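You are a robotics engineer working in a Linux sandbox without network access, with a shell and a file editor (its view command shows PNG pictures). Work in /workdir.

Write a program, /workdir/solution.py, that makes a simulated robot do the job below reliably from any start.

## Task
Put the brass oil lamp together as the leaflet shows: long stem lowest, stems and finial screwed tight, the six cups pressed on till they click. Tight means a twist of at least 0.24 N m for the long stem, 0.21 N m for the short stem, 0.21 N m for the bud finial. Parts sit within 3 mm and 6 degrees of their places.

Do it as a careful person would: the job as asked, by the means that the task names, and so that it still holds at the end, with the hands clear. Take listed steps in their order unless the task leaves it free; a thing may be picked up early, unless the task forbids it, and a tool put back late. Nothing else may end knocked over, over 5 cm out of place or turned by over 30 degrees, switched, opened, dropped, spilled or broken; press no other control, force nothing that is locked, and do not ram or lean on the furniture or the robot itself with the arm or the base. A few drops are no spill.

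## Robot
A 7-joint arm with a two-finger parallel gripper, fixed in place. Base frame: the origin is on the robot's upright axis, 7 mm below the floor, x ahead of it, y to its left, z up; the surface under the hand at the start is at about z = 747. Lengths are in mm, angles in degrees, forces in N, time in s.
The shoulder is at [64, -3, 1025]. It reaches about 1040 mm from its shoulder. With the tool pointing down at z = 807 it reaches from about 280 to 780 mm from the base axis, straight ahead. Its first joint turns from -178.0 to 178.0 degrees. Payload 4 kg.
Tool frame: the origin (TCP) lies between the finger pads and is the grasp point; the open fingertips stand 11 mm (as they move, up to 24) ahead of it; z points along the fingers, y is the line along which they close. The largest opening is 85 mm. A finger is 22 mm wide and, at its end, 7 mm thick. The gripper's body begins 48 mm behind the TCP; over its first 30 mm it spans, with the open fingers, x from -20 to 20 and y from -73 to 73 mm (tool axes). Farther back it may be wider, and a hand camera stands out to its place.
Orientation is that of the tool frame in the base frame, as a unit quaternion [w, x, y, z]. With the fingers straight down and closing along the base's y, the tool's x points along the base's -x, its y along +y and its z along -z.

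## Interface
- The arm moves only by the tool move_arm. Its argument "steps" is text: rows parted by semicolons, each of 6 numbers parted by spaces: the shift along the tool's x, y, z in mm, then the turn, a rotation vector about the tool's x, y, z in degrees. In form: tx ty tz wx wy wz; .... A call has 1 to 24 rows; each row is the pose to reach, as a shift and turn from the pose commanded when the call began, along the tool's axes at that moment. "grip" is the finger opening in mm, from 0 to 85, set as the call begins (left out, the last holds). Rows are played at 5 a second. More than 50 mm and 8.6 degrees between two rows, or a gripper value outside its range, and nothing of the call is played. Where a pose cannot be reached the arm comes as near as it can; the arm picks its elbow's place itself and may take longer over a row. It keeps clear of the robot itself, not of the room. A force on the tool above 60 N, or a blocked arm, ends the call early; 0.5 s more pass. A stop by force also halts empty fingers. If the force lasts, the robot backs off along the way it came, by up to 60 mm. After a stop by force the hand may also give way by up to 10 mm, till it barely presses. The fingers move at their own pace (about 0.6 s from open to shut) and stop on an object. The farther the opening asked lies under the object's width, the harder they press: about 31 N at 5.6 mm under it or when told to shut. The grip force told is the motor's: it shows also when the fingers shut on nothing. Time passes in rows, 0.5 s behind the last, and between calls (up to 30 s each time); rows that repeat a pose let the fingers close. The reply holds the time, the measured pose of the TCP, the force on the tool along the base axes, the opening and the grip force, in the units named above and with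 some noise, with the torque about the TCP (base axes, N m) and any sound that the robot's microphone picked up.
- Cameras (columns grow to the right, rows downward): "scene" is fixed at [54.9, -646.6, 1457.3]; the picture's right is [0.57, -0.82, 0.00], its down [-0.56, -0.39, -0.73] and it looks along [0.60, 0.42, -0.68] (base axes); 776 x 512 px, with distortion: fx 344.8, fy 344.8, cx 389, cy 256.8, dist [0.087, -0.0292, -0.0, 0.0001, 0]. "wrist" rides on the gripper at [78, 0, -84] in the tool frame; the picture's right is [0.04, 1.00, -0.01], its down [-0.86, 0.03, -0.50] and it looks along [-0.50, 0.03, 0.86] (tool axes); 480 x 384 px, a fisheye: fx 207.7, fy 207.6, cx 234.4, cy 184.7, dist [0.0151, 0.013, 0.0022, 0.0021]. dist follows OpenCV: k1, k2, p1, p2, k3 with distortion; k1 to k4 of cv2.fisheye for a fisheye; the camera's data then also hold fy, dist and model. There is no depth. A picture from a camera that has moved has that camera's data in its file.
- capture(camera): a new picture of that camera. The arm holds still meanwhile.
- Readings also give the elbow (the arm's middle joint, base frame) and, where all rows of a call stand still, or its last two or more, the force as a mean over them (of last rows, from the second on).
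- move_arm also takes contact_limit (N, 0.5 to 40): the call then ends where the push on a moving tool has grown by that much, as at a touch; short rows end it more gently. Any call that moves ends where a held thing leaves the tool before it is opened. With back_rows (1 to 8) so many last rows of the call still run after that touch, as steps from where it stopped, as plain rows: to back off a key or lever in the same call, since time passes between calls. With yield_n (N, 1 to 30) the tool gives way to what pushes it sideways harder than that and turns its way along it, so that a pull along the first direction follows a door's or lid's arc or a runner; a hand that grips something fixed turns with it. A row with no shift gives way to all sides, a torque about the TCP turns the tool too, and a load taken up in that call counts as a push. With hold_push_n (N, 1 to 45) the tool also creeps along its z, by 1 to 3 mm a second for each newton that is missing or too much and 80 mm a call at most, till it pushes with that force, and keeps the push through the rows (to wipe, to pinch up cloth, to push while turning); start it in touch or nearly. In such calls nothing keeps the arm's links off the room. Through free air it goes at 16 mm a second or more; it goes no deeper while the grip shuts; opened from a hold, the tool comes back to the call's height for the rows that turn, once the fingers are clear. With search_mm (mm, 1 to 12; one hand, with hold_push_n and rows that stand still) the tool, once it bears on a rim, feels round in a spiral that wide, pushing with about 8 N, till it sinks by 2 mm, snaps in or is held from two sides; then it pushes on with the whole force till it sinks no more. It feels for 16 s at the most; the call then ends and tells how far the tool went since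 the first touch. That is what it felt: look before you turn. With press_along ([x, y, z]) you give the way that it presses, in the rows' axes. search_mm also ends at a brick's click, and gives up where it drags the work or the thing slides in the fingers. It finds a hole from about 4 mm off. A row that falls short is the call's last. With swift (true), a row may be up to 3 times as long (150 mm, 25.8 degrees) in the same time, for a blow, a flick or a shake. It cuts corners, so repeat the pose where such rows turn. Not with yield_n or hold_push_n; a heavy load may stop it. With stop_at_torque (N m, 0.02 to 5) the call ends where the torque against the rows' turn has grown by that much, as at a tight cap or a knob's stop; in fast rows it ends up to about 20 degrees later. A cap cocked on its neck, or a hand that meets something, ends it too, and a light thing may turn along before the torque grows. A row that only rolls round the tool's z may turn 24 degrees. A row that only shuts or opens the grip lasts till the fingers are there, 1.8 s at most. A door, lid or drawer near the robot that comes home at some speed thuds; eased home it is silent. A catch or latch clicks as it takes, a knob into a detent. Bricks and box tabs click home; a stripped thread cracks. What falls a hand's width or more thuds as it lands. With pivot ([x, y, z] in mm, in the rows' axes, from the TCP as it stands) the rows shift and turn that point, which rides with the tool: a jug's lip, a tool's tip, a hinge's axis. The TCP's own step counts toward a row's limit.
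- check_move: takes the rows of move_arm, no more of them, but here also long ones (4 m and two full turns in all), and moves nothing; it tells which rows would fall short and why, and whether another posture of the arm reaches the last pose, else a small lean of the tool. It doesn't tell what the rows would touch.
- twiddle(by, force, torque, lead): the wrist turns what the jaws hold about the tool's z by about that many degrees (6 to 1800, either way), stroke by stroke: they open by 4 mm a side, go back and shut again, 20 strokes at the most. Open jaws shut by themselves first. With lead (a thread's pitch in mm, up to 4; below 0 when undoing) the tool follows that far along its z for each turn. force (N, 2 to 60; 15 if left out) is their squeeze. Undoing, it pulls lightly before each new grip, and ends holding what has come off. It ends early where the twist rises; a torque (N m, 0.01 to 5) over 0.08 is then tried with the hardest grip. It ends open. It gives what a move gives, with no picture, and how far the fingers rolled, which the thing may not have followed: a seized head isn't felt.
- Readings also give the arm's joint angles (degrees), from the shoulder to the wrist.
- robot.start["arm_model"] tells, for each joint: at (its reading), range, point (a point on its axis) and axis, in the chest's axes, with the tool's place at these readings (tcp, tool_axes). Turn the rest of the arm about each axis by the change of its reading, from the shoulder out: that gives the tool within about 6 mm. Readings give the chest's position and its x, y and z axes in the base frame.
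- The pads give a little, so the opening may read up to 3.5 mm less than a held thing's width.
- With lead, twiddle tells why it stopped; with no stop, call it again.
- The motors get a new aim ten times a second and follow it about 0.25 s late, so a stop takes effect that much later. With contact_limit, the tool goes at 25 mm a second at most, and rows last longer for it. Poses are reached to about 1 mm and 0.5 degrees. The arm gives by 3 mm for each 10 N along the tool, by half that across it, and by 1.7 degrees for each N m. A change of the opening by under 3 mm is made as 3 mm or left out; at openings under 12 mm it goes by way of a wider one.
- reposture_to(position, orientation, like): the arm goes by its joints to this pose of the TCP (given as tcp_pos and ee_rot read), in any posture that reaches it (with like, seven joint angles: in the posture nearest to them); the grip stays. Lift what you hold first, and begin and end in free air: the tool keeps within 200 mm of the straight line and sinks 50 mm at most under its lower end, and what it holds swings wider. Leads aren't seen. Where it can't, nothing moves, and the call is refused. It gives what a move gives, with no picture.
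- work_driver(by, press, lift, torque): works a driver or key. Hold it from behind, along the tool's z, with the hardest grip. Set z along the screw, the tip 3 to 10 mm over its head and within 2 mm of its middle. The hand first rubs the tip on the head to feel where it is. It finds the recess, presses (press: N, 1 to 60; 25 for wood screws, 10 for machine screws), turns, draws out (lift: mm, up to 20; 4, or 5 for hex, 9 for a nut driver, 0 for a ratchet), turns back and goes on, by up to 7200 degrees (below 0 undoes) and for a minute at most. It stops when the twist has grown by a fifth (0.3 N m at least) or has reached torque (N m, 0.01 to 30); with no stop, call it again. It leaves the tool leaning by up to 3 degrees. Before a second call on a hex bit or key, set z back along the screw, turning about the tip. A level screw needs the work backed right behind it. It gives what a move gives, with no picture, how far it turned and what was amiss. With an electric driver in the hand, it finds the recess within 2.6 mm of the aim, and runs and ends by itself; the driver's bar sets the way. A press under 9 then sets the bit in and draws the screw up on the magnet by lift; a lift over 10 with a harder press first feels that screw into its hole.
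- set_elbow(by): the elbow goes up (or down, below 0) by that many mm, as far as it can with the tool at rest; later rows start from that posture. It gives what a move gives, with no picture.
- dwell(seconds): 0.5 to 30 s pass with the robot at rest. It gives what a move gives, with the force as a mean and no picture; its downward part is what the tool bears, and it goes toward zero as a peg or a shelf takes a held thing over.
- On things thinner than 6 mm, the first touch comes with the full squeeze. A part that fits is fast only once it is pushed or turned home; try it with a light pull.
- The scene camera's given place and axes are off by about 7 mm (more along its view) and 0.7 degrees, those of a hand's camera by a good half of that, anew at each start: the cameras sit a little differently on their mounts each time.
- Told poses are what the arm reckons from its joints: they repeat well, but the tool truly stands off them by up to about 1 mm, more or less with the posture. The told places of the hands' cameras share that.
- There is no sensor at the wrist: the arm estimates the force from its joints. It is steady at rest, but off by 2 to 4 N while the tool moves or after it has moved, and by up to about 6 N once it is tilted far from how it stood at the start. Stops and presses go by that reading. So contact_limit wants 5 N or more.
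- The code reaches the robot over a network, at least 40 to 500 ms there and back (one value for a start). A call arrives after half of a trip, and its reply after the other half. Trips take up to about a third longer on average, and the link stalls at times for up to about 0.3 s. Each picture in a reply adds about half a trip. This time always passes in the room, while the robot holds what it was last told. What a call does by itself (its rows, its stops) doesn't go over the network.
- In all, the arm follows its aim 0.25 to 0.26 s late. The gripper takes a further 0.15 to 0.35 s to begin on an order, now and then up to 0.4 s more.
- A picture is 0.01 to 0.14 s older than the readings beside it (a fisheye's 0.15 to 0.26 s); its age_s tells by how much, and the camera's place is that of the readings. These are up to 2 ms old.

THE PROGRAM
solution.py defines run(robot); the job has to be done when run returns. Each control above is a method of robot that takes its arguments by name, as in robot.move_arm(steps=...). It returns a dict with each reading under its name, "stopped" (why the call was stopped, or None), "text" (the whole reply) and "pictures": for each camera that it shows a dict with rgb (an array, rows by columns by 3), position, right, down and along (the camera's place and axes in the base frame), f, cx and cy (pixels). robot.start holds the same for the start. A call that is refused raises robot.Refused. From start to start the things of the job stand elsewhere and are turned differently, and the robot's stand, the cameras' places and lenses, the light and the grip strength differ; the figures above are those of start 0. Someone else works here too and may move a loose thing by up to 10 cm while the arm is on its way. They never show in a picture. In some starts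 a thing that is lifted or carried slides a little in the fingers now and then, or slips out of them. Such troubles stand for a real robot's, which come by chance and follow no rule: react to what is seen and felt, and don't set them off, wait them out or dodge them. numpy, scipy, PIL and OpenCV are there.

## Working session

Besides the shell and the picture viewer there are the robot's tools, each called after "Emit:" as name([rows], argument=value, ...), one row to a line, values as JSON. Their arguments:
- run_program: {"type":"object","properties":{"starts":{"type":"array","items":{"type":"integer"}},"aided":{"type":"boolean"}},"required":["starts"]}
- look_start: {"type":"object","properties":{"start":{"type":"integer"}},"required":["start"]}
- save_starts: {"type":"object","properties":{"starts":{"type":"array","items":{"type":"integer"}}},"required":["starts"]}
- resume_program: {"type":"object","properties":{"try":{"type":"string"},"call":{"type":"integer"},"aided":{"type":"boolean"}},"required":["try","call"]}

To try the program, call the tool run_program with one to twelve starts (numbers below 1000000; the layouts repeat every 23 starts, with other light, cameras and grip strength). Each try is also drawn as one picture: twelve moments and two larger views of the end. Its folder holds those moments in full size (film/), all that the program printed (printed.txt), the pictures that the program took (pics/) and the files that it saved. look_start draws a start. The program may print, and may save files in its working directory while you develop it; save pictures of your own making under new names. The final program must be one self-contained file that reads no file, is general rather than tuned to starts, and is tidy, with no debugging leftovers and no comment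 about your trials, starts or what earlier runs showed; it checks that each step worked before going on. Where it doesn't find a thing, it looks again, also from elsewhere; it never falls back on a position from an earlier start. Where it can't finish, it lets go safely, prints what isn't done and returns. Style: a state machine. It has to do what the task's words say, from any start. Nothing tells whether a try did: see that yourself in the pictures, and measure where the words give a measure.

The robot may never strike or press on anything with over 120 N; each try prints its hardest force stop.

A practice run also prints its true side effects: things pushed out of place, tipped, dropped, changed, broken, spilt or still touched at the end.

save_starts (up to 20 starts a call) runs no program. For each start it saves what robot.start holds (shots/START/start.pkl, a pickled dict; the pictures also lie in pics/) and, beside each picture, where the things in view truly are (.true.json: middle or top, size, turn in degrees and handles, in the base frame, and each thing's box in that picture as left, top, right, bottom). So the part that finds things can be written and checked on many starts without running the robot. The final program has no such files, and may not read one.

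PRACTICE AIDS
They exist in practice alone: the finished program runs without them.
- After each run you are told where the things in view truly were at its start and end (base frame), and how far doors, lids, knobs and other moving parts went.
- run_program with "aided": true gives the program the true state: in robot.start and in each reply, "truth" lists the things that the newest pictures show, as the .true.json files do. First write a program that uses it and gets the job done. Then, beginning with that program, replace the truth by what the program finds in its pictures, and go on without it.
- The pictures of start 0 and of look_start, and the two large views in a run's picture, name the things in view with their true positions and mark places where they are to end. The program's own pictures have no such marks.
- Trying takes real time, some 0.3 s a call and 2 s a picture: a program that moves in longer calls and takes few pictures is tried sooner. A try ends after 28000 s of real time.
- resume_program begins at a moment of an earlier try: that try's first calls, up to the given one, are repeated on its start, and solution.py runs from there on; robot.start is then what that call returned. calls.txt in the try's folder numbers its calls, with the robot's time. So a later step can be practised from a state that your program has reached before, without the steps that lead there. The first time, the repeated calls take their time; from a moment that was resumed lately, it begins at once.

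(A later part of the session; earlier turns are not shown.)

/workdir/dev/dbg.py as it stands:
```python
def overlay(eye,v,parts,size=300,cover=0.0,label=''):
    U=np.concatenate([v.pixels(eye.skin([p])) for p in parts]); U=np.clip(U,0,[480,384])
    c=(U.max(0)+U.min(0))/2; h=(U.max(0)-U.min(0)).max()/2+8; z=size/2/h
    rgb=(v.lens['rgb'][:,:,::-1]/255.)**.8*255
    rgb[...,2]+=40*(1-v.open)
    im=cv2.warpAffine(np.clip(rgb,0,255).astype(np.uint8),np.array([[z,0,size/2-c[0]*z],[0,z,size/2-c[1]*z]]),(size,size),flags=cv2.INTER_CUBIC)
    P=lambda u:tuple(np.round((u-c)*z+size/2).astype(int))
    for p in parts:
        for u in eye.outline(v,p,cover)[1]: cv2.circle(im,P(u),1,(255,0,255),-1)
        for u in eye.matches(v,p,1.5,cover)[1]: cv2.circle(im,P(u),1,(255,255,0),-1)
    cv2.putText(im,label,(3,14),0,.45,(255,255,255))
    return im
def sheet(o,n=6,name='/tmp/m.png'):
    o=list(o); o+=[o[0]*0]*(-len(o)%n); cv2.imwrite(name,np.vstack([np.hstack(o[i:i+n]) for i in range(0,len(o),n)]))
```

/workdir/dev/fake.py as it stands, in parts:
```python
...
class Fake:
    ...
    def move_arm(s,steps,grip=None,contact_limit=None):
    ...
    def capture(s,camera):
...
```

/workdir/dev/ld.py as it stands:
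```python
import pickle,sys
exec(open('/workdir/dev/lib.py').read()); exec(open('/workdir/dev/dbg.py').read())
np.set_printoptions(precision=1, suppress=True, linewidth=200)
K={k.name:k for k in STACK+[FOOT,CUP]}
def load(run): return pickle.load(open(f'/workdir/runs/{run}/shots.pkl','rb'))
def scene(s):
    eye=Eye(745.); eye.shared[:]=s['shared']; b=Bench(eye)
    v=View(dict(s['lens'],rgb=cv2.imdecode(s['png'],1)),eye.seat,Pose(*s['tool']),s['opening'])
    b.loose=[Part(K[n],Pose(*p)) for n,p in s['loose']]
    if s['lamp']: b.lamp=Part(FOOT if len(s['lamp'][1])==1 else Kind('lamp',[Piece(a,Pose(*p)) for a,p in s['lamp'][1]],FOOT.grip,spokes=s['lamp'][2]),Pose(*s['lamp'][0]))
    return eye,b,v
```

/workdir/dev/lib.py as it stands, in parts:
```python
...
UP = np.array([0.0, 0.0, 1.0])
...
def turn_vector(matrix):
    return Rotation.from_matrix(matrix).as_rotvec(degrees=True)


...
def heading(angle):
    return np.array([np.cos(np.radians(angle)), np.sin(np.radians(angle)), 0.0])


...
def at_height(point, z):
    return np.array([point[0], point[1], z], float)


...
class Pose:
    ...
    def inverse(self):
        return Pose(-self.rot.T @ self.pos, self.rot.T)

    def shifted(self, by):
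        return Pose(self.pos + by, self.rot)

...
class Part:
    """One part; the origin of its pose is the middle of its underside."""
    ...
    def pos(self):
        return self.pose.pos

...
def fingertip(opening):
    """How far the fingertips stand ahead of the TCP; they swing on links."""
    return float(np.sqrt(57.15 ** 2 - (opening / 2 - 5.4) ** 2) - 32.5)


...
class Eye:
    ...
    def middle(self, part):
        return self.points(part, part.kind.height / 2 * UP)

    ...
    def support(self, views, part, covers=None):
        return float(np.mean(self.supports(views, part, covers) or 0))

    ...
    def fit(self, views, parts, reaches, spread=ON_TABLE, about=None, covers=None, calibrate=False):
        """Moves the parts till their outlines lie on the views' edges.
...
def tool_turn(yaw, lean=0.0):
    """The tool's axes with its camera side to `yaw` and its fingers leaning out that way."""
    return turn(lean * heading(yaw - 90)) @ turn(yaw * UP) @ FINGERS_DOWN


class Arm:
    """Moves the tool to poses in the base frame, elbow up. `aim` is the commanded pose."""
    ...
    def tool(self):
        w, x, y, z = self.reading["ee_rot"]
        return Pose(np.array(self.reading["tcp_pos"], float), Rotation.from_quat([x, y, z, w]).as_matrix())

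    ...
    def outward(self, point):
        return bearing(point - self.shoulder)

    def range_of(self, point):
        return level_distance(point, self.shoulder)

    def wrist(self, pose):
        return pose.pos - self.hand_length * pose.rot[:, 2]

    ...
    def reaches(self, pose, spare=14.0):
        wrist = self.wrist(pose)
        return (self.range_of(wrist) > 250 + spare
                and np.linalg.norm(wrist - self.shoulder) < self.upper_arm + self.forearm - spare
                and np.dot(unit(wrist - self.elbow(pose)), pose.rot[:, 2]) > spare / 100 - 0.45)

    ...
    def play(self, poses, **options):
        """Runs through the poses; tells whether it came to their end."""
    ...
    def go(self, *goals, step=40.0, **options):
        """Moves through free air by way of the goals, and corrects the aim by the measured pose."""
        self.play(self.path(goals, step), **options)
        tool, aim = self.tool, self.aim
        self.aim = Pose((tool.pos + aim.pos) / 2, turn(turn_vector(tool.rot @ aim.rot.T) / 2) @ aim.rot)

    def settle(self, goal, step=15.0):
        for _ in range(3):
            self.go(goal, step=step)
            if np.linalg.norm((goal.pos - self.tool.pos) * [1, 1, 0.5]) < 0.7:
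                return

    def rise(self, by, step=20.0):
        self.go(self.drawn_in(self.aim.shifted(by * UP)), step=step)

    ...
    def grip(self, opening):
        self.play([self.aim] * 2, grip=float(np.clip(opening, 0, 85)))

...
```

```bash
cd /workdir/dev && cat > t_hold2.py <<'EOF'
from ld import *
for run in sys.argv[1:]:
    S=load(run)
    for i,s in enumerate(S[:80]):
        if not s['held']: continue
        eye,b,v=scene(s); h=Pose(*s['held'][1]); p=Part(K[s['held'][0]],v.tool@h)
        T=[t for t in s['T'] if t['name']==p.kind.name]; t=min(T,key=lambda t:np.linalg.norm(eye.middle(p)-t['centre']))
        e0=(eye.middle(p)-t['centre'])@v.tool.rot
        eye.fit([v],[p],(5,3,1.5),spread=(3,.01,0,0,0,0),about=v.tool); e1=(eye.middle(p)-t['centre'])@v.tool.rot
        d=v.tool.inverse()@p.pose@h.inverse(); s1=eye.support([v],p)
        h=v.tool.inverse()@p.pose
        eye.fit([v],[p],(3,1.5),spread=(0.01,.01,3,0,5,0),about=v.tool); d2=v.tool.inverse()@p.pose@h.inverse()
        print(i,s['state'][:5],'%-12s'%p.kind.name,'before',e0,'after',e1[:1],'dx %.1f'%d.pos[0],'sup %.2f'%s1,'| z,roty %.1f %.1f'%(d2.pos[2],turn_vector(d2.rot)[1]),t['tilt'])
EOF
python3 t_hold2.py 020_start17 020_start6 | head -60
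```

```text
15 PICK lamp foot    before [-0.6 -0.1 -0.1] after [-0.6] dx 0.0 sup 0.95 | z,roty 0.8 -0.1 0
16 SET_D lamp foot    before [-0.9  0.8 -1.3] after [-1.3] dx -0.4 sup 1.00 | z,roty 0.6 -0.1 0
18 PICK drip pan     before [ 1.2  0.4 -0.5] after [-0.7] dx -1.9 sup 0.79 | z,roty -0.2 0.7 0
19 ALIGN drip pan     before [ 1.6  1.  -1.1] after [0.1] dx -1.4 sup 0.97 | z,roty 0.5 -2.1 0
21 PICK long stem    before [-0.7  0.5 -0.5] after [-1.8] dx -1.1 sup 0.88 | z,roty 1.2 -0.9 0
22 ALIGN long stem    before [ 0.3  0.3 -1.2] after [0.5] dx 0.2 sup 0.95 | z,roty 1.2 -1.1 0
25 PICK branch ring  before [-0.3  0.1 -0.6] after [0.2] dx 0.5 sup 0.74 | z,roty 0.5 -1.0 0
26 SET_D branch ring  before [-1.3 -0.1 -0.6] after [-1.4] dx -0.1 sup 0.81 | z,roty 0.2 -0.2 0
28 PICK branch ring  before [-0.8 -0.4 -0.5] after [-1.4] dx -0.7 sup 0.74 | z,roty 0.1 -0.2 0
29 ALIGN branch ring  before [ 0.8  0.6 -0.5] after [0.9] dx 0.1 sup 0.73 | z,roty 0.6 -1.3 0
31 PICK oil cup      before [-0.8  0.6 -0.9] after [-0.8] dx 0.0 sup 1.00 | z,roty 0.3 -0.5 0
32 SET_D oil cup      before [-1.   0.5 -0.4] after [-1.4] dx -0.4 sup 1.00 | z,roty 0.4 -0.5 0
34 PICK short stem   before [-0.5  0.6 -1.3] after [0.5] dx 1.1 sup 0.70 | z,roty 0.5 -1.7 0
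35 SET_D short stem   before [-0.8  0.4 -0.7] after [0.9] dx 1.8 sup 0.59 | z,roty -0.6 -2.2 0
37 PICK short stem   before [-1.2  0.5 -0.9] after [-1.5] dx -0.4 sup 0.98 | z,roty 0.5 -0.6 0
38 ALIGN short stem   before [-0.5  0.8 -0.6] after [-0.4] dx 0.1 sup 0.82 | z,roty 0.9 -0.7 0
50 PICK crown dish   before [-1.6  0.7 -0.5] after [-1.2] dx 0.4 sup 0.48 | z,roty 0.4 -2.9 0
51 ALIGN crown dish   before [-0.5  0.3 -0.8] after [1.] dx 1.5 sup 0.78 | z,roty 2.2 -19.1 0
53 PICK bud finial   before [-1.2 -0.2 -0.4] after [-0.9] dx 0.3 sup 0.77 | z,roty 1.5 -3.3 0
54 ALIGN bud finial   before [-0.6 -0.4 -0.6] after [-0.4] dx 0.2 sup 0.83 | z,roty 1.3 -3.3 0
57 PICK oil cup      before [-1.6  0.3 -0.7] after [-0.9] dx 0.7 sup 0.67 | z,roty -1.0 1.7 1
58 ALIGN oil cup      before [-0.6  0.3 -1.1] after [0.1] dx 0.6 sup 0.90 | z,roty 1.2 -2.0 1
60 PICK oil cup      before [-0.8 -0.  -0.7] after [-0.8] dx -0.0 sup 0.98 | z,roty -0.9 1.6 0
61 ALIGN oil cup      before [-0.8  0.6 -0.7] after [-0.4] dx 0.4 sup 0.96 | z,roty 1.0 -1.8 0
63 PICK oil cup      before [-2.1  0.3 -0.7] after [-1.3] dx 0.9 sup 0.77 | z,roty -0.9 1.5 0
64 ALIGN oil cup      before [-1.1  0.5 -0.3] after [-0.] dx 1.0 sup 0.92 | z,roty 1.2 -1.9 0
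66 PICK oil cup      before [-1.5  0.3 -0.7] after [-0.5] dx 1.1 sup 0.81 | z,roty -1.1 1.9 0
67 ALIGN oil cup      before [-1.1  0.3 -0.7] after [0.2] dx 1.3 sup 1.00 | z,roty 0.9 -1.5 0
69 PICK oil cup      before [-1.6 -0.2 -0.7] after [-1.5] dx 0.1 sup 0.94 | z,roty -1.1 2.1 0
70 ALIGN oil cup      before [-0.4  0.  -0.5] after [0.1] dx 0.5 sup 0.98 | z,roty 0.7 -1.1 0
72 PICK oil cup      before [-1.3  0.5 -0.7] after [-0.8] dx 0.6 sup 0.94 | z,roty -0.6 0.9 0
73 ALIGN oil cup      before [-1.   0.9 -0.6] after [0.1] dx 1.1 sup 0.98 | z,roty 1.3 -2.0 0
15 PICK lamp foot    before [ 0.4 -0.2 -1.2] after [0.3] dx -0.1 sup 1.00 | z,roty 0.5 0.0 0
16 SET_D lamp foot    before [-1.   0.3 -1.1] after [1.8] dx 2.8 sup 0.80 | z,roty 1.7 0.3 5
21 PICK drip pan     before [ 0.8  0.2 -1.1] after [0.8] dx -0.0 sup 0.92 | z,roty 1.1 -3.3 0
22 SET_D drip pan     before [-0.4  0.2 -0.8] after [-0.1] dx 0.3 sup 1.00 | z,roty 0.1 -0.1 0
24 PICK drip pan     before [ 4.3 -0.3 -1.4] after [0.5] dx -3.7 sup 0.71 | z,roty 2.3 -8.0 0
25 ALIGN drip pan     before [ 4.  -0.3 -1.3] after [0.9] dx -3.1 sup 0.93 | z,roty 4.2 -15.0 0
27 PICK long stem    before [ 0.8 -0.2 -1. ] after [-0.4] dx -1.2 sup 0.83 | z,roty 1.7 -1.2 0
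28 SET_D long stem    before [ 0.5 -0.3 -1.2] after [-1.5] dx -2.0 sup 0.86 | z,roty 1.9 -1.1 0
30 PICK long stem    before [ 0.8 -0.1 -1.1] after [-0.7] dx -1.4 sup 0.81 | z,roty 1.6 -1.0 0
31 ALIGN long stem    before [ 0.6  0.3 -1.4] after [-0.6] dx -1.3 sup 0.84 | z,roty 5.9 -3.3 0
38 PICK branch ring  before [-0.4 -0.2 -0.4] after [-0.5] dx -0.1 sup 0.70 | z,roty 0.3 -0.5 0
39 ALIGN branch ring  before [-0.1 -0.  -1.6] after [0.] dx 0.2 sup 0.67 | z,roty 0.6 -1.3 0
40 SET_D branch ring  before [ 0.5 -0.3 -0.7] after [0.4] dx -0.1 sup 0.67 | z,roty 0.5 -1.0 0
42 PICK branch ring  before [ 0.5  0.2 -1.4] after [0.2] dx -0.2 sup 0.66 | z,roty 0.4 -0.7 0
43 ALIGN branch ring  before [ 0.4 -0.1 -0.4] after [-0.3] dx -0.7 sup 0.72 | z,roty 0.6 -1.0 0
44 SET_D branch ring  before [ 1.1 -0.1 -0.8] after [0.5] dx -0.6 sup 0.71 | z,roty 0.6 -1.0 0
46 PICK branch ring  before [ 0.4 -0.5 -0.4] after [0.4] dx 0.0 sup 0.67 | z,roty 0.2 -0.1 0
47 ALIGN branch ring  before [ 0.3 -0.2 -1.2] after [0.5] dx 0.3 sup 0.68 | z,roty 0.7 -1.4 0
48 SET_D branch ring  before [-0.1  0.3 -0.7] after [0.1] dx 0.3 sup 0.71 | z,roty 0.5 -0.9 0
50 PICK branch ring  before [-0.5 -0.5 -1.4] after [-0.5] dx -0.0 sup 0.70 | z,roty 0.1 -0.0 0
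51 ALIGN branch ring  before [-0.1 -0.4 -1.7] after [0.4] dx 0.5 sup 0.60 | z,roty 0.9 -1.9 0
52 SET_D branch ring  before [-0.  -0.3 -1.2] after [0.1] dx 0.1 sup 0.68 | z,roty 0.6 -1.2 0
54 PICK branch ring  before [-0.3 -0.3 -1.4] after [-0.4] dx -0.0 sup 0.69 | z,roty 0.1 -0.0 0
55 ALIGN branch ring  before [-0.6 -0.3 -1.2] after [-0.3] dx 0.3 sup 0.72 | z,roty 0.5 -0.9 1
56 SET_D branch ring  before [-0.5 -0.9 -0.5] after [-0.2] dx 0.3 sup 0.74 | z,roty 0.3 -0.6 0
58 PICK branch ring  before [-0.5  0.  -0.4] after [-0.3] dx 0.3 sup 0.68 | z,roty 0.1 -0.0 0
59 ALIGN branch ring  before [-0.6 -0.1 -1.1] after [0.1] dx 0.7 sup 0.67 | z,roty 0.7 -1.5 0
60 SET_D branch ring  before [-0.6 -0.4 -1. ] after [-0.4] dx 0.2 sup 0.73 | z,roty -0.0 -0.0 0
```

```bash
cd /workdir && sed -n 30,48p runs/020_start6/calls.txt; cat > solution.py <<'EOF'
def run(robot):
    print(robot.start['text'][:900])
    def show(r):
        print('|'.join(l for l in r['text'].split('\n') if not l.startswith(('chest','elbow','joint','truth')))[:600])
        print('    ',[(t['name'],t['centre'],t['foot_top_z'],t['yaw'],t.get('tilt')) for t in robot.capture(camera='wrist')['truth'] if t['name'] in('lamp foot',)])
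    show(robot.move_arm(steps='0 0 -12.5 0 0 0; 0 0 -25 0 0 0; 0 0 -25 0 0 0'))
    show(robot.move_arm(steps='0 0 0 0 0 0'))
    show(robot.move_arm(steps='0 0 -10 0 0 0'))
EOF
```

```text
30 50.5 s capture
31 63.6 s move_arm
32 63.9 s capture
33 65.0 s move_arm
34 67.1 s move_arm
35 68.9 s move_arm
36 69.2 s capture
37 70.7 s move_arm
38 74.8 s move_arm
39 75.0 s capture
40 76.4 s move_arm
41 79.0 s move_arm
42 80.6 s move_arm
43 82.2 s move_arm
44 84.6 s move_arm
45 84.8 s capture
46 88.2 s move_arm
47 88.5 s capture
48 93.6 s move_arm
```

Emit:
resume_program(try="020_start6", call=36, aided=true)

```text
start 6: the program ran to its end; ended at 74 s after 6 calls; force stops 0; side effects: oil foot is still touched; picture: runs/023_start6/film.png
truly, at the start (base frame, mm): lamp foot middle [620.0, 376.0, 783.0], turned -84.0 degrees; drip pan middle [745.0, 591.0, 758.0], turned -82.0 degrees; branch ring middle [531.0, 528.0, 758.0], turned -38.0 degrees; crown dish middle [696.0, 234.0, 758.0], turned -104.0 degrees; long stem middle [431.0, 604.0, 794.0], turned -65.0 degrees; short stem middle [480.0, 615.0, 786.0], turned -37.0 degrees; bud finial middle [696.0, 84.0, 777.0], turned -115.0 degrees; oil cup middle [484.0, 301.0, 763.0], turned -116.0 degrees; oil cup middle [463.0, 123.0, 763.0], turned -101.0 degrees; oil cup middle [539.0, -13.0, 763.0], turned -76.0 degrees; oil cup middle [624.0, 218.0, 763.0], turned -104.0 degrees; oil cup middle [625.0, 84.0, 763.0], turned -79.0 degrees; oil cup middle [555.0, 161.0, 763.0], turned -82.0 degrees
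truly, at the end (base frame, mm): lamp foot middle [614.0, 372.0, 783.0], turned -84.0 degrees; drip pan middle [745.0, 591.0, 758.0], turned -82.0 degrees; branch ring middle [531.0, 528.0, 758.0], turned -38.0 degrees; crown dish middle [696.0, 234.0, 758.0], turned -104.0 degrees; long stem middle [431.0, 604.0, 794.0], turned -65.0 degrees; short stem middle [480.0, 615.0, 786.0], turned -37.0 degrees; bud finial middle [696.0, 84.0, 777.0], turned -115.0 degrees; oil cup middle [484.0, 301.0, 763.0], turned -116.0 degrees; oil cup middle [463.0, 123.0, 763.0], turned -101.0 degrees; oil cup middle [539.0, -13.0, 763.0], turned -76.0 degrees; oil cup middle [624.0, 218.0, 763.0], turned -104.0 degrees; oil cup middle [625.0, 84.0, 763.0], turned -79.0 degrees; oil cup middle [555.0, 161.0, 763.0], turned -82.0 degrees; leaflet middle [886.0, 262.0, 875.0], turned -89.0 degrees
taken
t: 70.7|tcp_pos: [615.2, 372.9, 819.2]|ee_rot: [0.003, 0.957, 0.291, -0.014]|contact_force: [-1.5, -1.5, -12.0]|ft_torque: [0.04, -0.02, 0.06]|opening: 7.7|grasp_force: 91.4
     [('lamp foot', [615.0, 373.0, 784.0], [749.0, 819.0], -84.0, 1)]
t: 72.0|tcp_pos: [615.2, 373.2, 819.0]|ee_rot: [0.003, 0.957, 0.291, -0.013]|contact_force: [-1.1, -1.0, -12.7]|mean force: [-1.33, -1.24, -12.07]|ft_torque: [0.05, -0.01, 0.08]|opening: 7.7|grasp_force: 91.8
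     [('lamp foot', [615.0, 373.0, 784.0], [749.0, 819.0], -84.0, 1)]
t: 73.7|tcp_pos: [614.5, 372.5, 818.3]|ee_rot: [0.005, 0.956, 0.292, -0.016]|contact_force: [0.0, 0.5, -7.4]|ft_torque: [0.19, -0.28, 0.0]|opening: 7.7|grasp_force: 92.0|stops so far: 1|stopped in row 1: the arm was blocked; the commanded pose is now the measured one
     [('lamp foot', [614.0, 372.0, 783.0], [750.0, 817.0], -84.0, 0)]
```

```bash
cd /workdir && cat > solution.py <<'EOF'
def run(robot):
    def show(r):
        print('|'.join(l for l in r['text'].split('\n') if not l.startswith(('chest','ee_rot','joints','truth','ft_','opening')))[:600])
        print('    ',[(t['centre'],t['foot_top_z'],t.get('tilt')) for t in robot.capture(camera='scene')['truth'] if t['name'] in('lamp foot',)])
    show(robot.move_arm(steps='0 0 0 0 0 0'))
    for k in range(4): show(robot.move_arm(steps='0 0 -3 0 0 0'))
    for k in range(6): show(robot.move_arm(steps='-10 0 0 0 0 0;-20 0 0 0 0 0'))
EOF
```

```text
(no output)
```

Emit:
resume_program(try="020_start6", call=36, aided=true)

```text
start 6: the program ran to its end; ended at 87 s after 22 calls; force stops 0; side effects: oil foot is still touched; picture: runs/024_start6/film.png
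truly, at the start (base frame, mm): lamp foot middle [620.0, 376.0, 783.0], turned -84.0 degrees; drip pan middle [745.0, 591.0, 758.0], turned -82.0 degrees; branch ring middle [531.0, 528.0, 758.0], turned -38.0 degrees; crown dish middle [696.0, 234.0, 758.0], turned -104.0 degrees; long stem middle [431.0, 604.0, 794.0], turned -65.0 degrees; short stem middle [480.0, 615.0, 786.0], turned -37.0 degrees; bud finial middle [696.0, 84.0, 777.0], turned -115.0 degrees; oil cup middle [484.0, 301.0, 763.0], turned -116.0 degrees; oil cup middle [463.0, 123.0, 763.0], turned -101.0 degrees; oil cup middle [539.0, -13.0, 763.0], turned -76.0 degrees; oil cup middle [624.0, 218.0, 763.0], turned -104.0 degrees; oil cup middle [625.0, 84.0, 763.0], turned -79.0 degrees; oil cup middle [555.0, 161.0, 763.0], turned -82.0 degrees
truly, at the end (base frame, mm): lamp foot middle [522.0, 309.0, 796.0], turned -84.0 degrees; drip pan middle [745.0, 591.0, 758.0], turned -82.0 degrees; branch ring middle [531.0, 528.0, 758.0], turned -38.0 degrees; crown dish middle [696.0, 234.0, 758.0], turned -104.0 degrees; long stem middle [431.0, 604.0, 794.0], turned -65.0 degrees; short stem middle [480.0, 615.0, 786.0], turned -37.0 degrees; bud finial middle [696.0, 84.0, 777.0], turned -115.0 degrees; oil cup middle [446.0, 277.0, 766.0], turned -119.0 degrees; oil cup middle [463.0, 123.0, 763.0], turned -101.0 degrees; oil cup middle [539.0, -13.0, 763.0], turned -76.0 degrees; oil cup middle [624.0, 218.0, 763.0], turned -104.0 degrees; oil cup middle [625.0, 84.0, 763.0], turned -79.0 degrees; oil cup middle [555.0, 161.0, 763.0], turned -82.0 degrees; leaflet middle [886.0, 262.0, 875.0], turned -89.0 degrees
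 376.4, 818.1]|contact_force: [-0.5, 1.0, 0.5]|mean force: [-0.23, 1.01, 0.8]|grasp_force: 92.4|joint angles: [31.8, 62.9, -6.0, 43.9, 5.4, 73.4, -2.2]|elbow: [380.9, 193.0, 1217.0]
     [([620.0, 376.0, 783.0], [750.0, 817.0], 0)]
t: 71.6|tcp_pos: [619.7, 376.3, 818.1]|contact_force: [1.3, 2.0, -4.2]|grasp_force: 91.3|joint angles: [31.8, 62.9, -5.9, 43.9, 5.4, 73.5, -2.3]|elbow: [380.9, 193.0, 1217.0]
     [([620.0, 376.0, 783.0], [750.0, 817.0], 0)]
t: 72.9|tcp_pos: [619.0, 375.4, 818.3]|contact_force: [-0.5, -0.2, -11.8]|grasp_force: 91.3|joint angles: [31.8, 62.8, -5.9, 44.1, 5.4, 73.5, -2.3]|elbow: [381.1, 193.1, 1218.1]
     [([619.0, 376.0, 783.0], [750.0, 817.0], 0)]
t: 74.3|tcp_pos: [618.9, 375.0, 818.3]|contact_force: [-0.4, 0.9, -13.7]|grasp_force: 91.5|joint angles: [31.8, 62.8, -5.9, 44.1, 5.4, 73.6, -2.3]|elbow: [381.1, 193.1, 1218.1]
     [([619.0, 375.0, 783.0], [750.0, 817.0], 0)]
t: 75.7|tcp_pos: [618.8, 375.2, 818.4]|contact_force: [-0.3, 1.1, -12.6]|grasp_force: 92.1|joint angles: [31.9, 62.9, -5.9, 43.8, 5.4, 73.9, -2.4]|elbow: [381.1, 193.2, 1217.0]
     [([618.0, 375.0, 783.0], [749.0, 817.0], 0)]
t: 77.3|tcp_pos: [601.5, 363.3, 818.2]|contact_force: [0.5, 0.7, -14.5]|grasp_force: 91.9|joint angles: [31.5, 59.4, -6.0, 51.6, 5.6, 69.7, -2.7]|elbow: [370.9, 185.0, 1238.9]
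     [([602.0, 363.0, 784.0], [750.0, 817.0], 0)]
t: 78.9|tcp_pos: [586.4, 353.2, 822.4]|contact_force: [-0.3, -1.1, -15.1]|grasp_force: 91.7|joint angles: [31.3, 56.2, -6.1, 58.1, 5.8, 66.3, -3.2]|elbow: [361.0, 177.0, 1259.1]
     [([587.0, 354.0, 788.0], [754.0, 822.0], 0)]
t: 81.2|tcp_pos: [570.8, 342.5, 830.5]|contact_force: [0.1, 1.0, -15.8]|grasp_force: 92.5|joint angles: [31.0, 52.9, -6.2, 63.7, 5.8, 63.9, -3.5]|elbow: [349.8, 168.3, 1279.0]
     [([571.0, 342.0, 795.0], [761.0, 829.0], 0)]
t: 82.9|tcp_pos: [553.5, 331.4, 829.8]|contact_force: [0.4, 0.9, -14.1]|grasp_force: 91.8|joint angles: [30.7, 50.3, -6.4, 69.5, 5.9, 60.7, -3.8]|elbow: [341.0, 161.1, 1293.9]
     [([554.0, 331.0, 795.0], [761.0, 829.0], 0)]
t: 84.5|tcp_pos: [537.8, 320.3, 831.0]|contact_force: [-0.3, 0.6, -13.2]|grasp_force: 91.1|joint angles: [30.4, 47.8, -6.5, 74.7, 5.9, 57.9, -4.1]|elbow: [331.0, 152.9, 1307.8]
     [([538.0, 320.0, 796.0], [762.0, 830.0], 0)]
t: 86.2|tcp_pos: [521.2, 309.0, 830.8]|contact_force: [-0.4, -0.1, -13.9]|grasp_force: 91.9|joint angles: [30.2, 45.5, -6.6, 79.7, 6.0, 55.2, -4.3]|elbow: [322.1, 146.3, 1319.9]
     [([521.0, 309.0, 796.0], [762.0, 830.0], 0)]
```

```bash
cd /workdir/dev && cat fake.py; cat > t_rng.py <<'EOF'
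import json,glob,numpy as np
for n in range(23):
    T={}
    for f in glob.glob(f'/workdir/shots/{n}/pics/*.true.json'):
        d=json.load(open(f)); d=d if isinstance(d,list) else d.get('things',d)
        for t in d: T[(t['name'],tuple(t['centre']))]=t
    r=lambda t:np.hypot(t['centre'][0]-64,t['centre'][1]+3)
    f=[t for t in T.values() if t['name']=='lamp foot'][0]
    print(n,'foot %.0f az %.0f sc %.2f'%(r(f),np.degrees(np.arctan2(f['centre'][1],f['centre'][0]-64)),f['size'][0]/144),' '.join('%s %.0f'%(t['name'].split()[0][:4],r(t)) for t in T.values() if t['name'] not in('lamp foot','oil cup')),'cups',sorted(int(r(t)) for t in T.values() if t['name']=='oil cup'))
EOF
python3 t_rng.py
```

```text
import sys,pickle,json,glob,time
from lib import *
np.set_printoptions(precision=1, suppress=True, linewidth=200)
cv2.setNumThreads(1)
K={k.name:k for k in STACK+[FOOT,CUP]}
class Fake:
    class Refused(Exception): pass
    def __init__(s,n,drop=None):
        st=pickle.load(open(f'/workdir/shots/{n}/start.pkl','rb')); s.start=st
        T=json.load(open(glob.glob(f'/workdir/shots/{n}/pics/*scene*.true.json')[0]))
        if isinstance(T,dict): T=T.get('things',T)
        s.z0=T[0]['foot_top_z'][0]; s.eye=Eye(s.z0); s.sc=s.eye.shared[7]=T[0]['size'][0]/144
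        s.P=[Part(K[t['name']],Pose(at_height(t['centre'],s.z0),turn(t['yaw']*UP))) for t in T if t['name'] in K]
        s.arm=Arm(s); s.cmd=s.tool=s.arm.tool; s.op=85.; s.held=None; s.t=0; s.f=0; s.j7=st['joint angles'][6]
        w=s.lens=st['pictures']['wrist']; s.v=View(w,np.zeros(6)); s.mount=s.tool.inverse()@s.v.told
        az=s.arm.outward(s.P[0].pos); C=[(-370,-620),(430,-620),(430,620),(-370,620),(-370,-620)]
        s.edge=np.array([s.P[0].pos+u*heading(az)+v*heading(az+90) for i in range(4) for u,v in np.linspace(C[i],C[i+1],30)]); s.on=[s.P[0]]; s.minroom=(99,''); s.drop=drop or {}; s.rng=np.random.default_rng(n); s.calls=0; s.pics=0
    def floor(s,p):
        if p.tilt<3 and p.kind is CUP:
            r=[q for q in s.on if q.kind is RING]
            for a in range(0,360,60) if r else ():
                d=level_distance(s.eye.points(r[0],66*heading(a)),p.pos)
                if d<12: return r[0].pos[2]+(5.5*s.sc+1 if d<2 else 13.5*s.sc)
        elif p.tilt<3 and p.kind is not FOOT and level_distance(p.pos,s.P[0].pos)<14:
            top=s.eye.top([q for q in s.on if not q.kind.hole][-1])[2]
            return top if level_distance(p.pos,s.P[0].pos)>2 else top-28*s.sc if p.kind.hole else top-10*s.sc+4.4
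        return s.z0+(p.pos[2]-s.eye.skin([p])[:,2].min() if p.tilt>3 else 0)
    def reply(s,stop=None,text=''):
        x,y,z,w=Rotation.from_matrix(s.tool.rot).as_quat(); s.calls+=1; s.t+=.7
        return {'t':s.t,'tcp_pos':s.tool.pos,'ee_rot':[w,x,y,z],'opening':s.op,'contact_force':[0,0,s.f],'ft_torque':[0,0,.5],'grasp_force':97 if s.held else 0,'joint angles':[0]*6+[s.j7],'elbow':s.arm.elbow(s.tool),'stopped':stop,'text':text+'\n'+(stop or '')}
    def move_arm(s,steps,grip=None,contact_limit=None):
        if grip is not None:
            s.t+=.6
            if s.held and grip>s.op:
                p=s.held[0]; s.held=None
                if p.pos[2]-s.floor(p)>3 and p not in s.on: print('!! released in air',p.kind.name)
                if s.eye.skin([p])[:,2].min()>s.z0+20 and p not in s.on: s.on.append(p)
            if not s.held:
                o=s.op; s.op=grip
                for p in s.P:
                    g=s.tool.to_inner(s.eye.points(p,p.kind.grip.height*UP)); w=p.kind.grip.width*s.sc
                    if grip<w<o+1 and abs(g[0])<9 and abs(g[1])<8 and -12<g[2]<26:
                        if p not in s.on: p.pose=p.pose.shifted(-g[1]*s.tool.rot[:,1])
                        s.held=(p,s.tool.inverse()@p.pose); s.op=w
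        b=prev=s.cmd; rows=[np.array(r.split(),float) for r in steps.split(';')]; assert len(rows)<=24
        for r in rows:
            g=b@Pose(r[:3],turn(r[3:]))
            rv=turn_vector(prev.rot.T@g.rot)
            assert np.linalg.norm(g.pos-prev.pos)<=50 and (np.linalg.norm(rv)<=8.6),(g.pos-prev.pos,rv)
            prev=s.cmd=s.tool=g; s.t+=.2; s.f=0; s.j7+=wrap(s.arm.yaw(g)-s.j7)
            if abs(s.j7)>200: print('!! j7',s.j7)
            if not s.arm.reaches(g,0): print('!! reach',s.arm.coordinates(g))
            O=[p for p in s.P if not(s.held and p is s.held[0])]
            room=(99,'') if s.held and s.held[0].pos[2]-s.floor(s.held[0])<6 else min((hand_clearance(g,s.op,s.eye.skin([p])),p.kind.name+' hand %.0f'%s.t) for p in O); s.minroom=min(s.minroom,room,(s.arm.link_clearance(g,s.eye.skin(O)),'link'))
            if s.held:
                p,h=s.held; z=p.pos[2]; p.pose=g@h; pen=(z if p in s.on and p.kind is not FOOT else s.floor(p))-p.pos[2]
                if s.drop.get(p.kind) and p.pos[2]>s.z0+90 and min(level_distance(p.pos,q.pos)-q.kind.radius for q in O)>50:
                    B=Bench(s.eye); p.pose=B.resting(p.kind,p.pos,turn(s.drop[p.kind].pop()*heading(s.rng.uniform(0,360)))).pose; s.held=None; s.op=0; s.cmd=s.tool
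                    return s.reply('the held thing left the tool')
                if pen>0:
                    s.tool=g.shifted(pen*UP); p.pose=s.tool@h; s.f=2*pen
                    if contact_limit and s.f>contact_limit: s.cmd=s.tool; s.f=0; return s.reply("changed by as much as was asked; on the row's line")
        return s.reply(text='heard: snap' if s.f>30 else '')
    def twiddle(s,by,torque,lead):
        s.t+=by/14
        if by==800: return s.reply()
        p=s.on[-1]; p.pose=p.pose.shifted(-4.4*UP); s.cmd=s.tool=s.tool.shifted(-4.4*UP); return s.reply('rose to the torque asked')
    def dwell(s,seconds): s.t+=seconds; return s.reply()
    def reposture_to(s,position,orientation,like):
        w,x,y,z=orientation; s.cmd=s.tool=Pose(np.array(position),Rotation.from_quat([x,y,z,w]).as_matrix()); s.j7=like[6]; return s.reply()
    def capture(s,camera):
        s.pics+=1
        if camera=='scene': return s.start
        s.v.lens=s.lens; c=s.v.told=s.tool@s.mount; im=np.zeros((384,480,3),np.float32); im[:]=(90,70,70)
        cv2.fillPoly(im,[np.round(s.v.pixels(s.edge)).astype(np.int32)],(60,95,70))
        big=dict(s.lens,f=s.lens['f']*3,fy=s.lens['fy']*3,cx=s.lens['cx']*3+1,cy=s.lens['cy']*3+1); s.v.lens=big; s.v.open=np.zeros((384*3,480*3))
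        m=cv2.GaussianBlur(cv2.resize(s.eye.mask(s.v,s.P),(480,384),interpolation=cv2.INTER_AREA),(0,0),.6)[...,None]
        im=im*(1-m)+m*[140,105,40]
        return {'pictures':{'wrist':dict(s.lens,rgb=im.astype(np.uint8),position=c.pos,right=c.rot[:,0],down=c.rot[:,1],along=c.rot[:,2])}}
if __name__=='__main__':
    V='-v' in sys.argv
    for n in [int(a) for a in sys.argv[1:] if a[0]!='-']:
        r=Fake(n,{CUP:[70,180,70],LONG:[90],SHORT:[90],FINIAL:[94]} if '-d' in sys.argv else None); j=Job(r); t0=time.time(); log=[]
        for st in State:
            if st is not State.END:
                def wrapf(f,st=st):
                    def g():
                        t1=time.time(); o=f(); log.append(st.name)
                        if len(log)>400: raise SystemExit('loop')
                        if V: print('%4.0f'%r.t,st.name,j.target and j.target.kind.name,'cpu %.1f'%(time.time()-t1),j.arm.coordinates(j.arm.aim))
                        return o
                    return g
                setattr(j,st.name.lower(),wrapf(getattr(j,st.name.lower())))
        j.run(); print(n,'t %.0f'%r.t,'calls',r.calls,'pics',r.pics,'cpu %.0f'%(time.time()-t0),'on',len(r.on),'setdowns',log.count('SET_DOWN'),'surveys',log.count('SURVEY'),'room %.1f %s'%r.minroom,'site',j.lamp_site,flush=True)
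0 foot 616 az 25 sc 0.94 drip 668 bran 868 crow 716 long 853 shor 672 bud 725 cups [377, 459, 529, 582, 613, 675]
1 foot 634 az 30 sc 1.01 drip 653 bran 851 crow 641 long 658 shor 839 bud 687 cups [436, 454, 467, 537, 563, 696]
2 foot 622 az 32 sc 0.93 drip 667 bran 882 crow 592 long 747 shor 881 bud 671 cups [467, 510, 520, 558, 632, 711]
3 foot 655 az 16 sc 1.03 drip 853 bran 676 crow 699 long 644 shor 751 bud 616 cups [360, 429, 432, 481, 521, 524]
4 foot 609 az 26 sc 1.03 drip 671 bran 801 crow 418 long 861 shor 612 bud 651 cups [432, 446, 543, 561, 597, 717]
5 foot 647 az 33 sc 1.07 drip 838 bran 661 crow 717 long 901 shor 757 bud 660 cups [355, 435, 451, 465, 556, 589]
6 foot 673 az 34 sc 0.99 drip 904 bran 707 crow 675 long 709 shor 745 bud 638 cups [418, 475, 517, 518, 567, 602]
7 foot 577 az -54 sc 1.03 drip 733 bran 415 crow 731 long 849 shor 402 bud 713 cups [444, 516, 550, 610, 675, 676]
8 foot 701 az 33 sc 1.08 drip 731 bran 847 crow 675 long 623 shor 677 bud 855 cups [406, 477, 486, 497, 586, 644]
9 foot 641 az 18 sc 0.99 drip 828 bran 559 crow 719 long 644 shor 719 bud 881 cups [360, 457, 498, 550, 606, 630]
10 foot 581 az 40 sc 1.03 drip 835 bran 701 crow 352 long 764 shor 941 bud 700 cups [418, 470, 482, 495, 560, 638]
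11 foot 604 az -63 sc 0.99 drip 711 bran 416 crow 698 long 828 shor 460 bud 719 cups [445, 515, 586, 648, 686, 757]
12 foot 626 az 12 sc 1.01 drip 651 bran 842 crow 549 long 758 shor 887 bud 671 cups [426, 451, 491, 554, 574, 666]
13 foot 652 az 11 sc 1.04 drip 827 bran 726 crow 681 long 635 shor 883 bud 554 cups [397, 456, 472, 486, 528, 595]
14 foot 679 az 28 sc 0.98 drip 725 bran 872 crow 515 long 649 shor 865 bud 633 cups [386, 406, 493, 582, 657, 736]
15 foot 593 az 26 sc 0.95 drip 859 bran 620 crow 714 long 767 shor 679 bud 686 cups [392, 417, 439, 516, 573, 611]
16 foot 612 az 32 sc 0.99 drip 650 bran 844 crow 437 long 778 shor 839 bud 647 cups [444, 449, 544, 545, 600, 671]
17 foot 628 az 13 sc 0.94 drip 512 bran 834 crow 626 long 694 shor 825 bud 707 cups [398, 476, 528, 600, 690, 712]
18 foot 628 az 36 sc 0.97 drip 705 bran 857 crow 467 long 635 shor 758 bud 685 cups [394, 489, 548, 549, 656, 657]
19 foot 652 az 26 sc 1.06 drip 710 bran 865 crow 411 long 806 shor 706 bud 651 cups [493, 548, 567, 695, 700, 779]
20 foot 666 az -28 sc 1.06 drip 677 bran 848 crow 364 long 696 shor 647 bud 872 cups [443, 456, 473, 498, 567, 690]
21 foot 593 az 37 sc 1.03 drip 810 bran 654 crow 652 long 644 shor 933 bud 636 cups [370, 423, 469, 483, 492, 602]
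22 foot 622 az 8 sc 1.06 drip 509 bran 832 crow 422 long 830 shor 812 bud 655 cups [430, 512, 525, 619, 626, 691]
```

```bash
cd /workdir && cat > dev/x2.py <<'EOF'

np.set_printoptions(precision=1, suppress=True, linewidth=200)
def run(robot):
    arm=Arm(robot); z0=749.5
    foot=lambda:np.array([t['centre'] for t in robot.capture(camera='wrist')['truth'] if t['name']=='lamp foot'][0])
    for lean in (25,40,55):
        f=foot(); out=arm.outward(f); R=tool_turn(out,lean)
        g=Pose(at_height(f,z0+57)-(fingertip(8)-7)*R[:,2],R)
        arm.go(g.shifted(50*UP),grip=30.); arm.settle(g); arm.grip(0); r0=arm.range_of(g.pos)
        for r in range(620,980,40):
            p=g.shifted((r-r0)*heading(out))
            if not arm.reaches(p,6): break
            arm.go(p,step=15); a=arm.aim
            arm.play([a.shifted(4*UP)]+[a.shifted(9*UP)]*5); print(lean,r,'rose %.1f'%(arm.tool.pos[2]-a.pos[2]),arm.force,arm.reading['joint angles'],'%.0f %.0f'%(arm.range_of(np.array(arm.reading['elbow'])),arm.range_of(arm.wrist(arm.tool))))
            arm.play([a.shifted(4*UP),a])
        arm.go(g.shifted((620-r0)*heading(out)),step=15); arm.grip(30); arm.rise(50)
EOF
cat dev/lib.py dev/x2.py > solution.py; sed -n 40,46p runs/020_start17/calls.txt
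```

```text
40 75.4 s move_arm
41 77.5 s move_arm
42 79.0 s move_arm
43 81.3 s move_arm
44 85.8 s move_arm
45 86.0 s capture
46 87.1 s move_arm
```

Emit:
resume_program(try="020_start17", call=43, aided=true)

```text
start 17: the program ran to its end; ended at 229 s after 90 calls; force stops 0; side effects: none; picture: runs/025_start17/film.png
truly, at the start (base frame, mm): lamp foot middle [676.0, 136.0, 782.0], turned -98.0 degrees; drip pan middle [502.0, 263.0, 758.0], turned -132.0 degrees; branch ring middle [825.0, 339.0, 758.0], turned -82.0 degrees; crown dish middle [689.0, 27.0, 758.0], turned -150.0 degrees; long stem middle [748.0, -118.0, 792.0], turned -62.0 degrees; short stem middle [676.0, 550.0, 784.0], turned -74.0 degrees; bud finial middle [573.0, 488.0, 776.0], turned -133.0 degrees; oil cup middle [518.0, 141.0, 762.0], turned -108.0 degrees; oil cup middle [592.0, -13.0, 762.0], turned -77.0 degrees; oil cup middle [462.0, 5.0, 762.0], turned -113.0 degrees; oil cup middle [773.0, 64.0, 762.0], turned -112.0 degrees; oil cup middle [754.0, -13.0, 762.0], turned -103.0 degrees; oil cup middle [653.0, -122.0, 762.0], turned -102.0 degrees
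truly, at the end (base frame, mm): lamp foot middle [652.0, -233.0, 782.0], turned -127.0 degrees; drip pan middle [502.0, 263.0, 758.0], turned -132.0 degrees; branch ring middle [825.0, 339.0, 758.0], turned -82.0 degrees; crown dish middle [689.0, 27.0, 758.0], turned -150.0 degrees; long stem middle [748.0, -118.0, 792.0], turned -62.0 degrees; short stem middle [676.0, 550.0, 784.0], turned -74.0 degrees; bud finial middle [573.0, 488.0, 776.0], turned -133.0 degrees; oil cup middle [518.0, 141.0, 762.0], turned -108.0 degrees; oil cup middle [592.0, -13.0, 762.0], turned -77.0 degrees; oil cup middle [462.0, 5.0, 762.0], turned -113.0 degrees; oil cup middle [773.0, 64.0, 762.0], turned -112.0 degrees; oil cup middle [754.0, -13.0, 762.0], turned -103.0 degrees; oil cup middle [653.0, -122.0, 762.0], turned -102.0 degrees
25 620 rose 6.2 [ -0.2   1.  -15.2] [-18.9, 41.5, 4.5, 96.4, -9.6, 17.7, 8.6] 279 491
25 660 rose 10.7 [ -0.4   0.4 -13.4] [-18.8, 44.5, 5.2, 87.4, -9.4, 23.4, 7.9] 296 530
25 700 rose 10.0 [  1.2   0.3 -14.3] [-18.7, 48.9, 5.9, 77.9, -9.3, 28.6, 7.1] 318 570
25 740 rose -2.8 [  1.7   1.1 -13.4] [-18.7, 54.6, 6.4, 68.2, -9.2, 33.3, 6.3] 343 609
25 780 rose -3.1 [  1.    1.3 -10.2] [-18.9, 59.9, 7.2, 56.1, -9.2, 40.0, 5.0] 364 648
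25 820 rose -2.9 [-0.1  0.2 -6.5] [-19.5, 66.8, 7.7, 40.2, -9.1, 48.9, 4.0] 387 688
40 620 rose 3.4 [  1.5   1.3 -13.1] [-24.2, 41.4, -3.4, 111.3, -8.1, -12.5, 9.2] 279 422
40 660 rose 2.7 [  1.2   2.  -15.1] [-23.1, 44.4, -1.9, 102.7, -8.4, -6.7, 9.2] 295 465
40 700 rose 2.1 [  0.2   1.3 -15.1] [-22.3, 47.6, -0.7, 94.4, -8.5, -1.4, 9.0] 311 505
40 740 rose 2.3 [  1.9   1.3 -15.4] [-21.1, 51.1, 1.1, 85.4, -8.7, 3.8, 8.4] 328 544
40 780 rose -0.4 [  1.2  -0.3 -13.2] [-20.4, 55.2, 2.4, 76.1, -8.9, 9.2, 7.6] 346 583
40 820 rose -0.7 [ 0.5  0.4 -9. ] [-20.3, 59.6, 3.1, 65.4, -8.8, 15.3, 7.1] 364 621
40 860 rose -0.9 [ 0.5  1.4 -7.5] [-19.3, 65.0, 6.4, 52.8, -12.5, 22.9, 8.3] 381 661
40 900 rose -0.8 [ 0.2  1.9 -4.6] [-19.4, 71.8, 8.5, 36.8, -12.2, 31.8, 5.7] 401 698
55 620 rose 3.7 [  0.1   1.  -14.9] [-26.1, 47.9, -6.0, 121.7, -3.0, -44.0, 6.2] 311 369
55 660 rose 3.2 [ -1.5   2.9 -15.9] [-25.5, 49.3, -5.5, 113.5, -3.3, -37.0, 6.3] 318 412
55 700 rose 2.1 [  0.2   1.2 -14.1] [-25.0, 51.3, -4.9, 105.7, -3.5, -31.2, 6.4] 328 451
55 740 rose 1.4 [  2.6   1.5 -13.9] [-24.5, 53.8, -4.3, 97.5, -3.6, -25.6, 6.4] 340 490
55 780 rose 1.3 [  0.6   1.2 -14.1] [-23.8, 56.6, -3.5, 88.9, -4.0, -19.9, 6.4] 351 530
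55 820 rose 1.0 [  0.8   1.7 -12.4] [-23.0, 59.9, -2.6, 79.1, -4.5, -13.2, 6.2] 364 570
55 860 rose 0.5 [  0.7   1.6 -10. ] [-22.1, 63.9, -1.1, 68.9, -5.2, -7.3, 5.9] 378 609
55 900 rose 0.1 [ 0.6  2.  -7.5] [-21.7, 68.6, -0.2, 57.0, -5.4, -0.2, 5.6] 392 648
55 940 rose -0.1 [ 0.8  0.5 -5.1] [-21.2, 74.7, 1.5, 41.9, -6.0, 8.7, 4.6] 406 688
```

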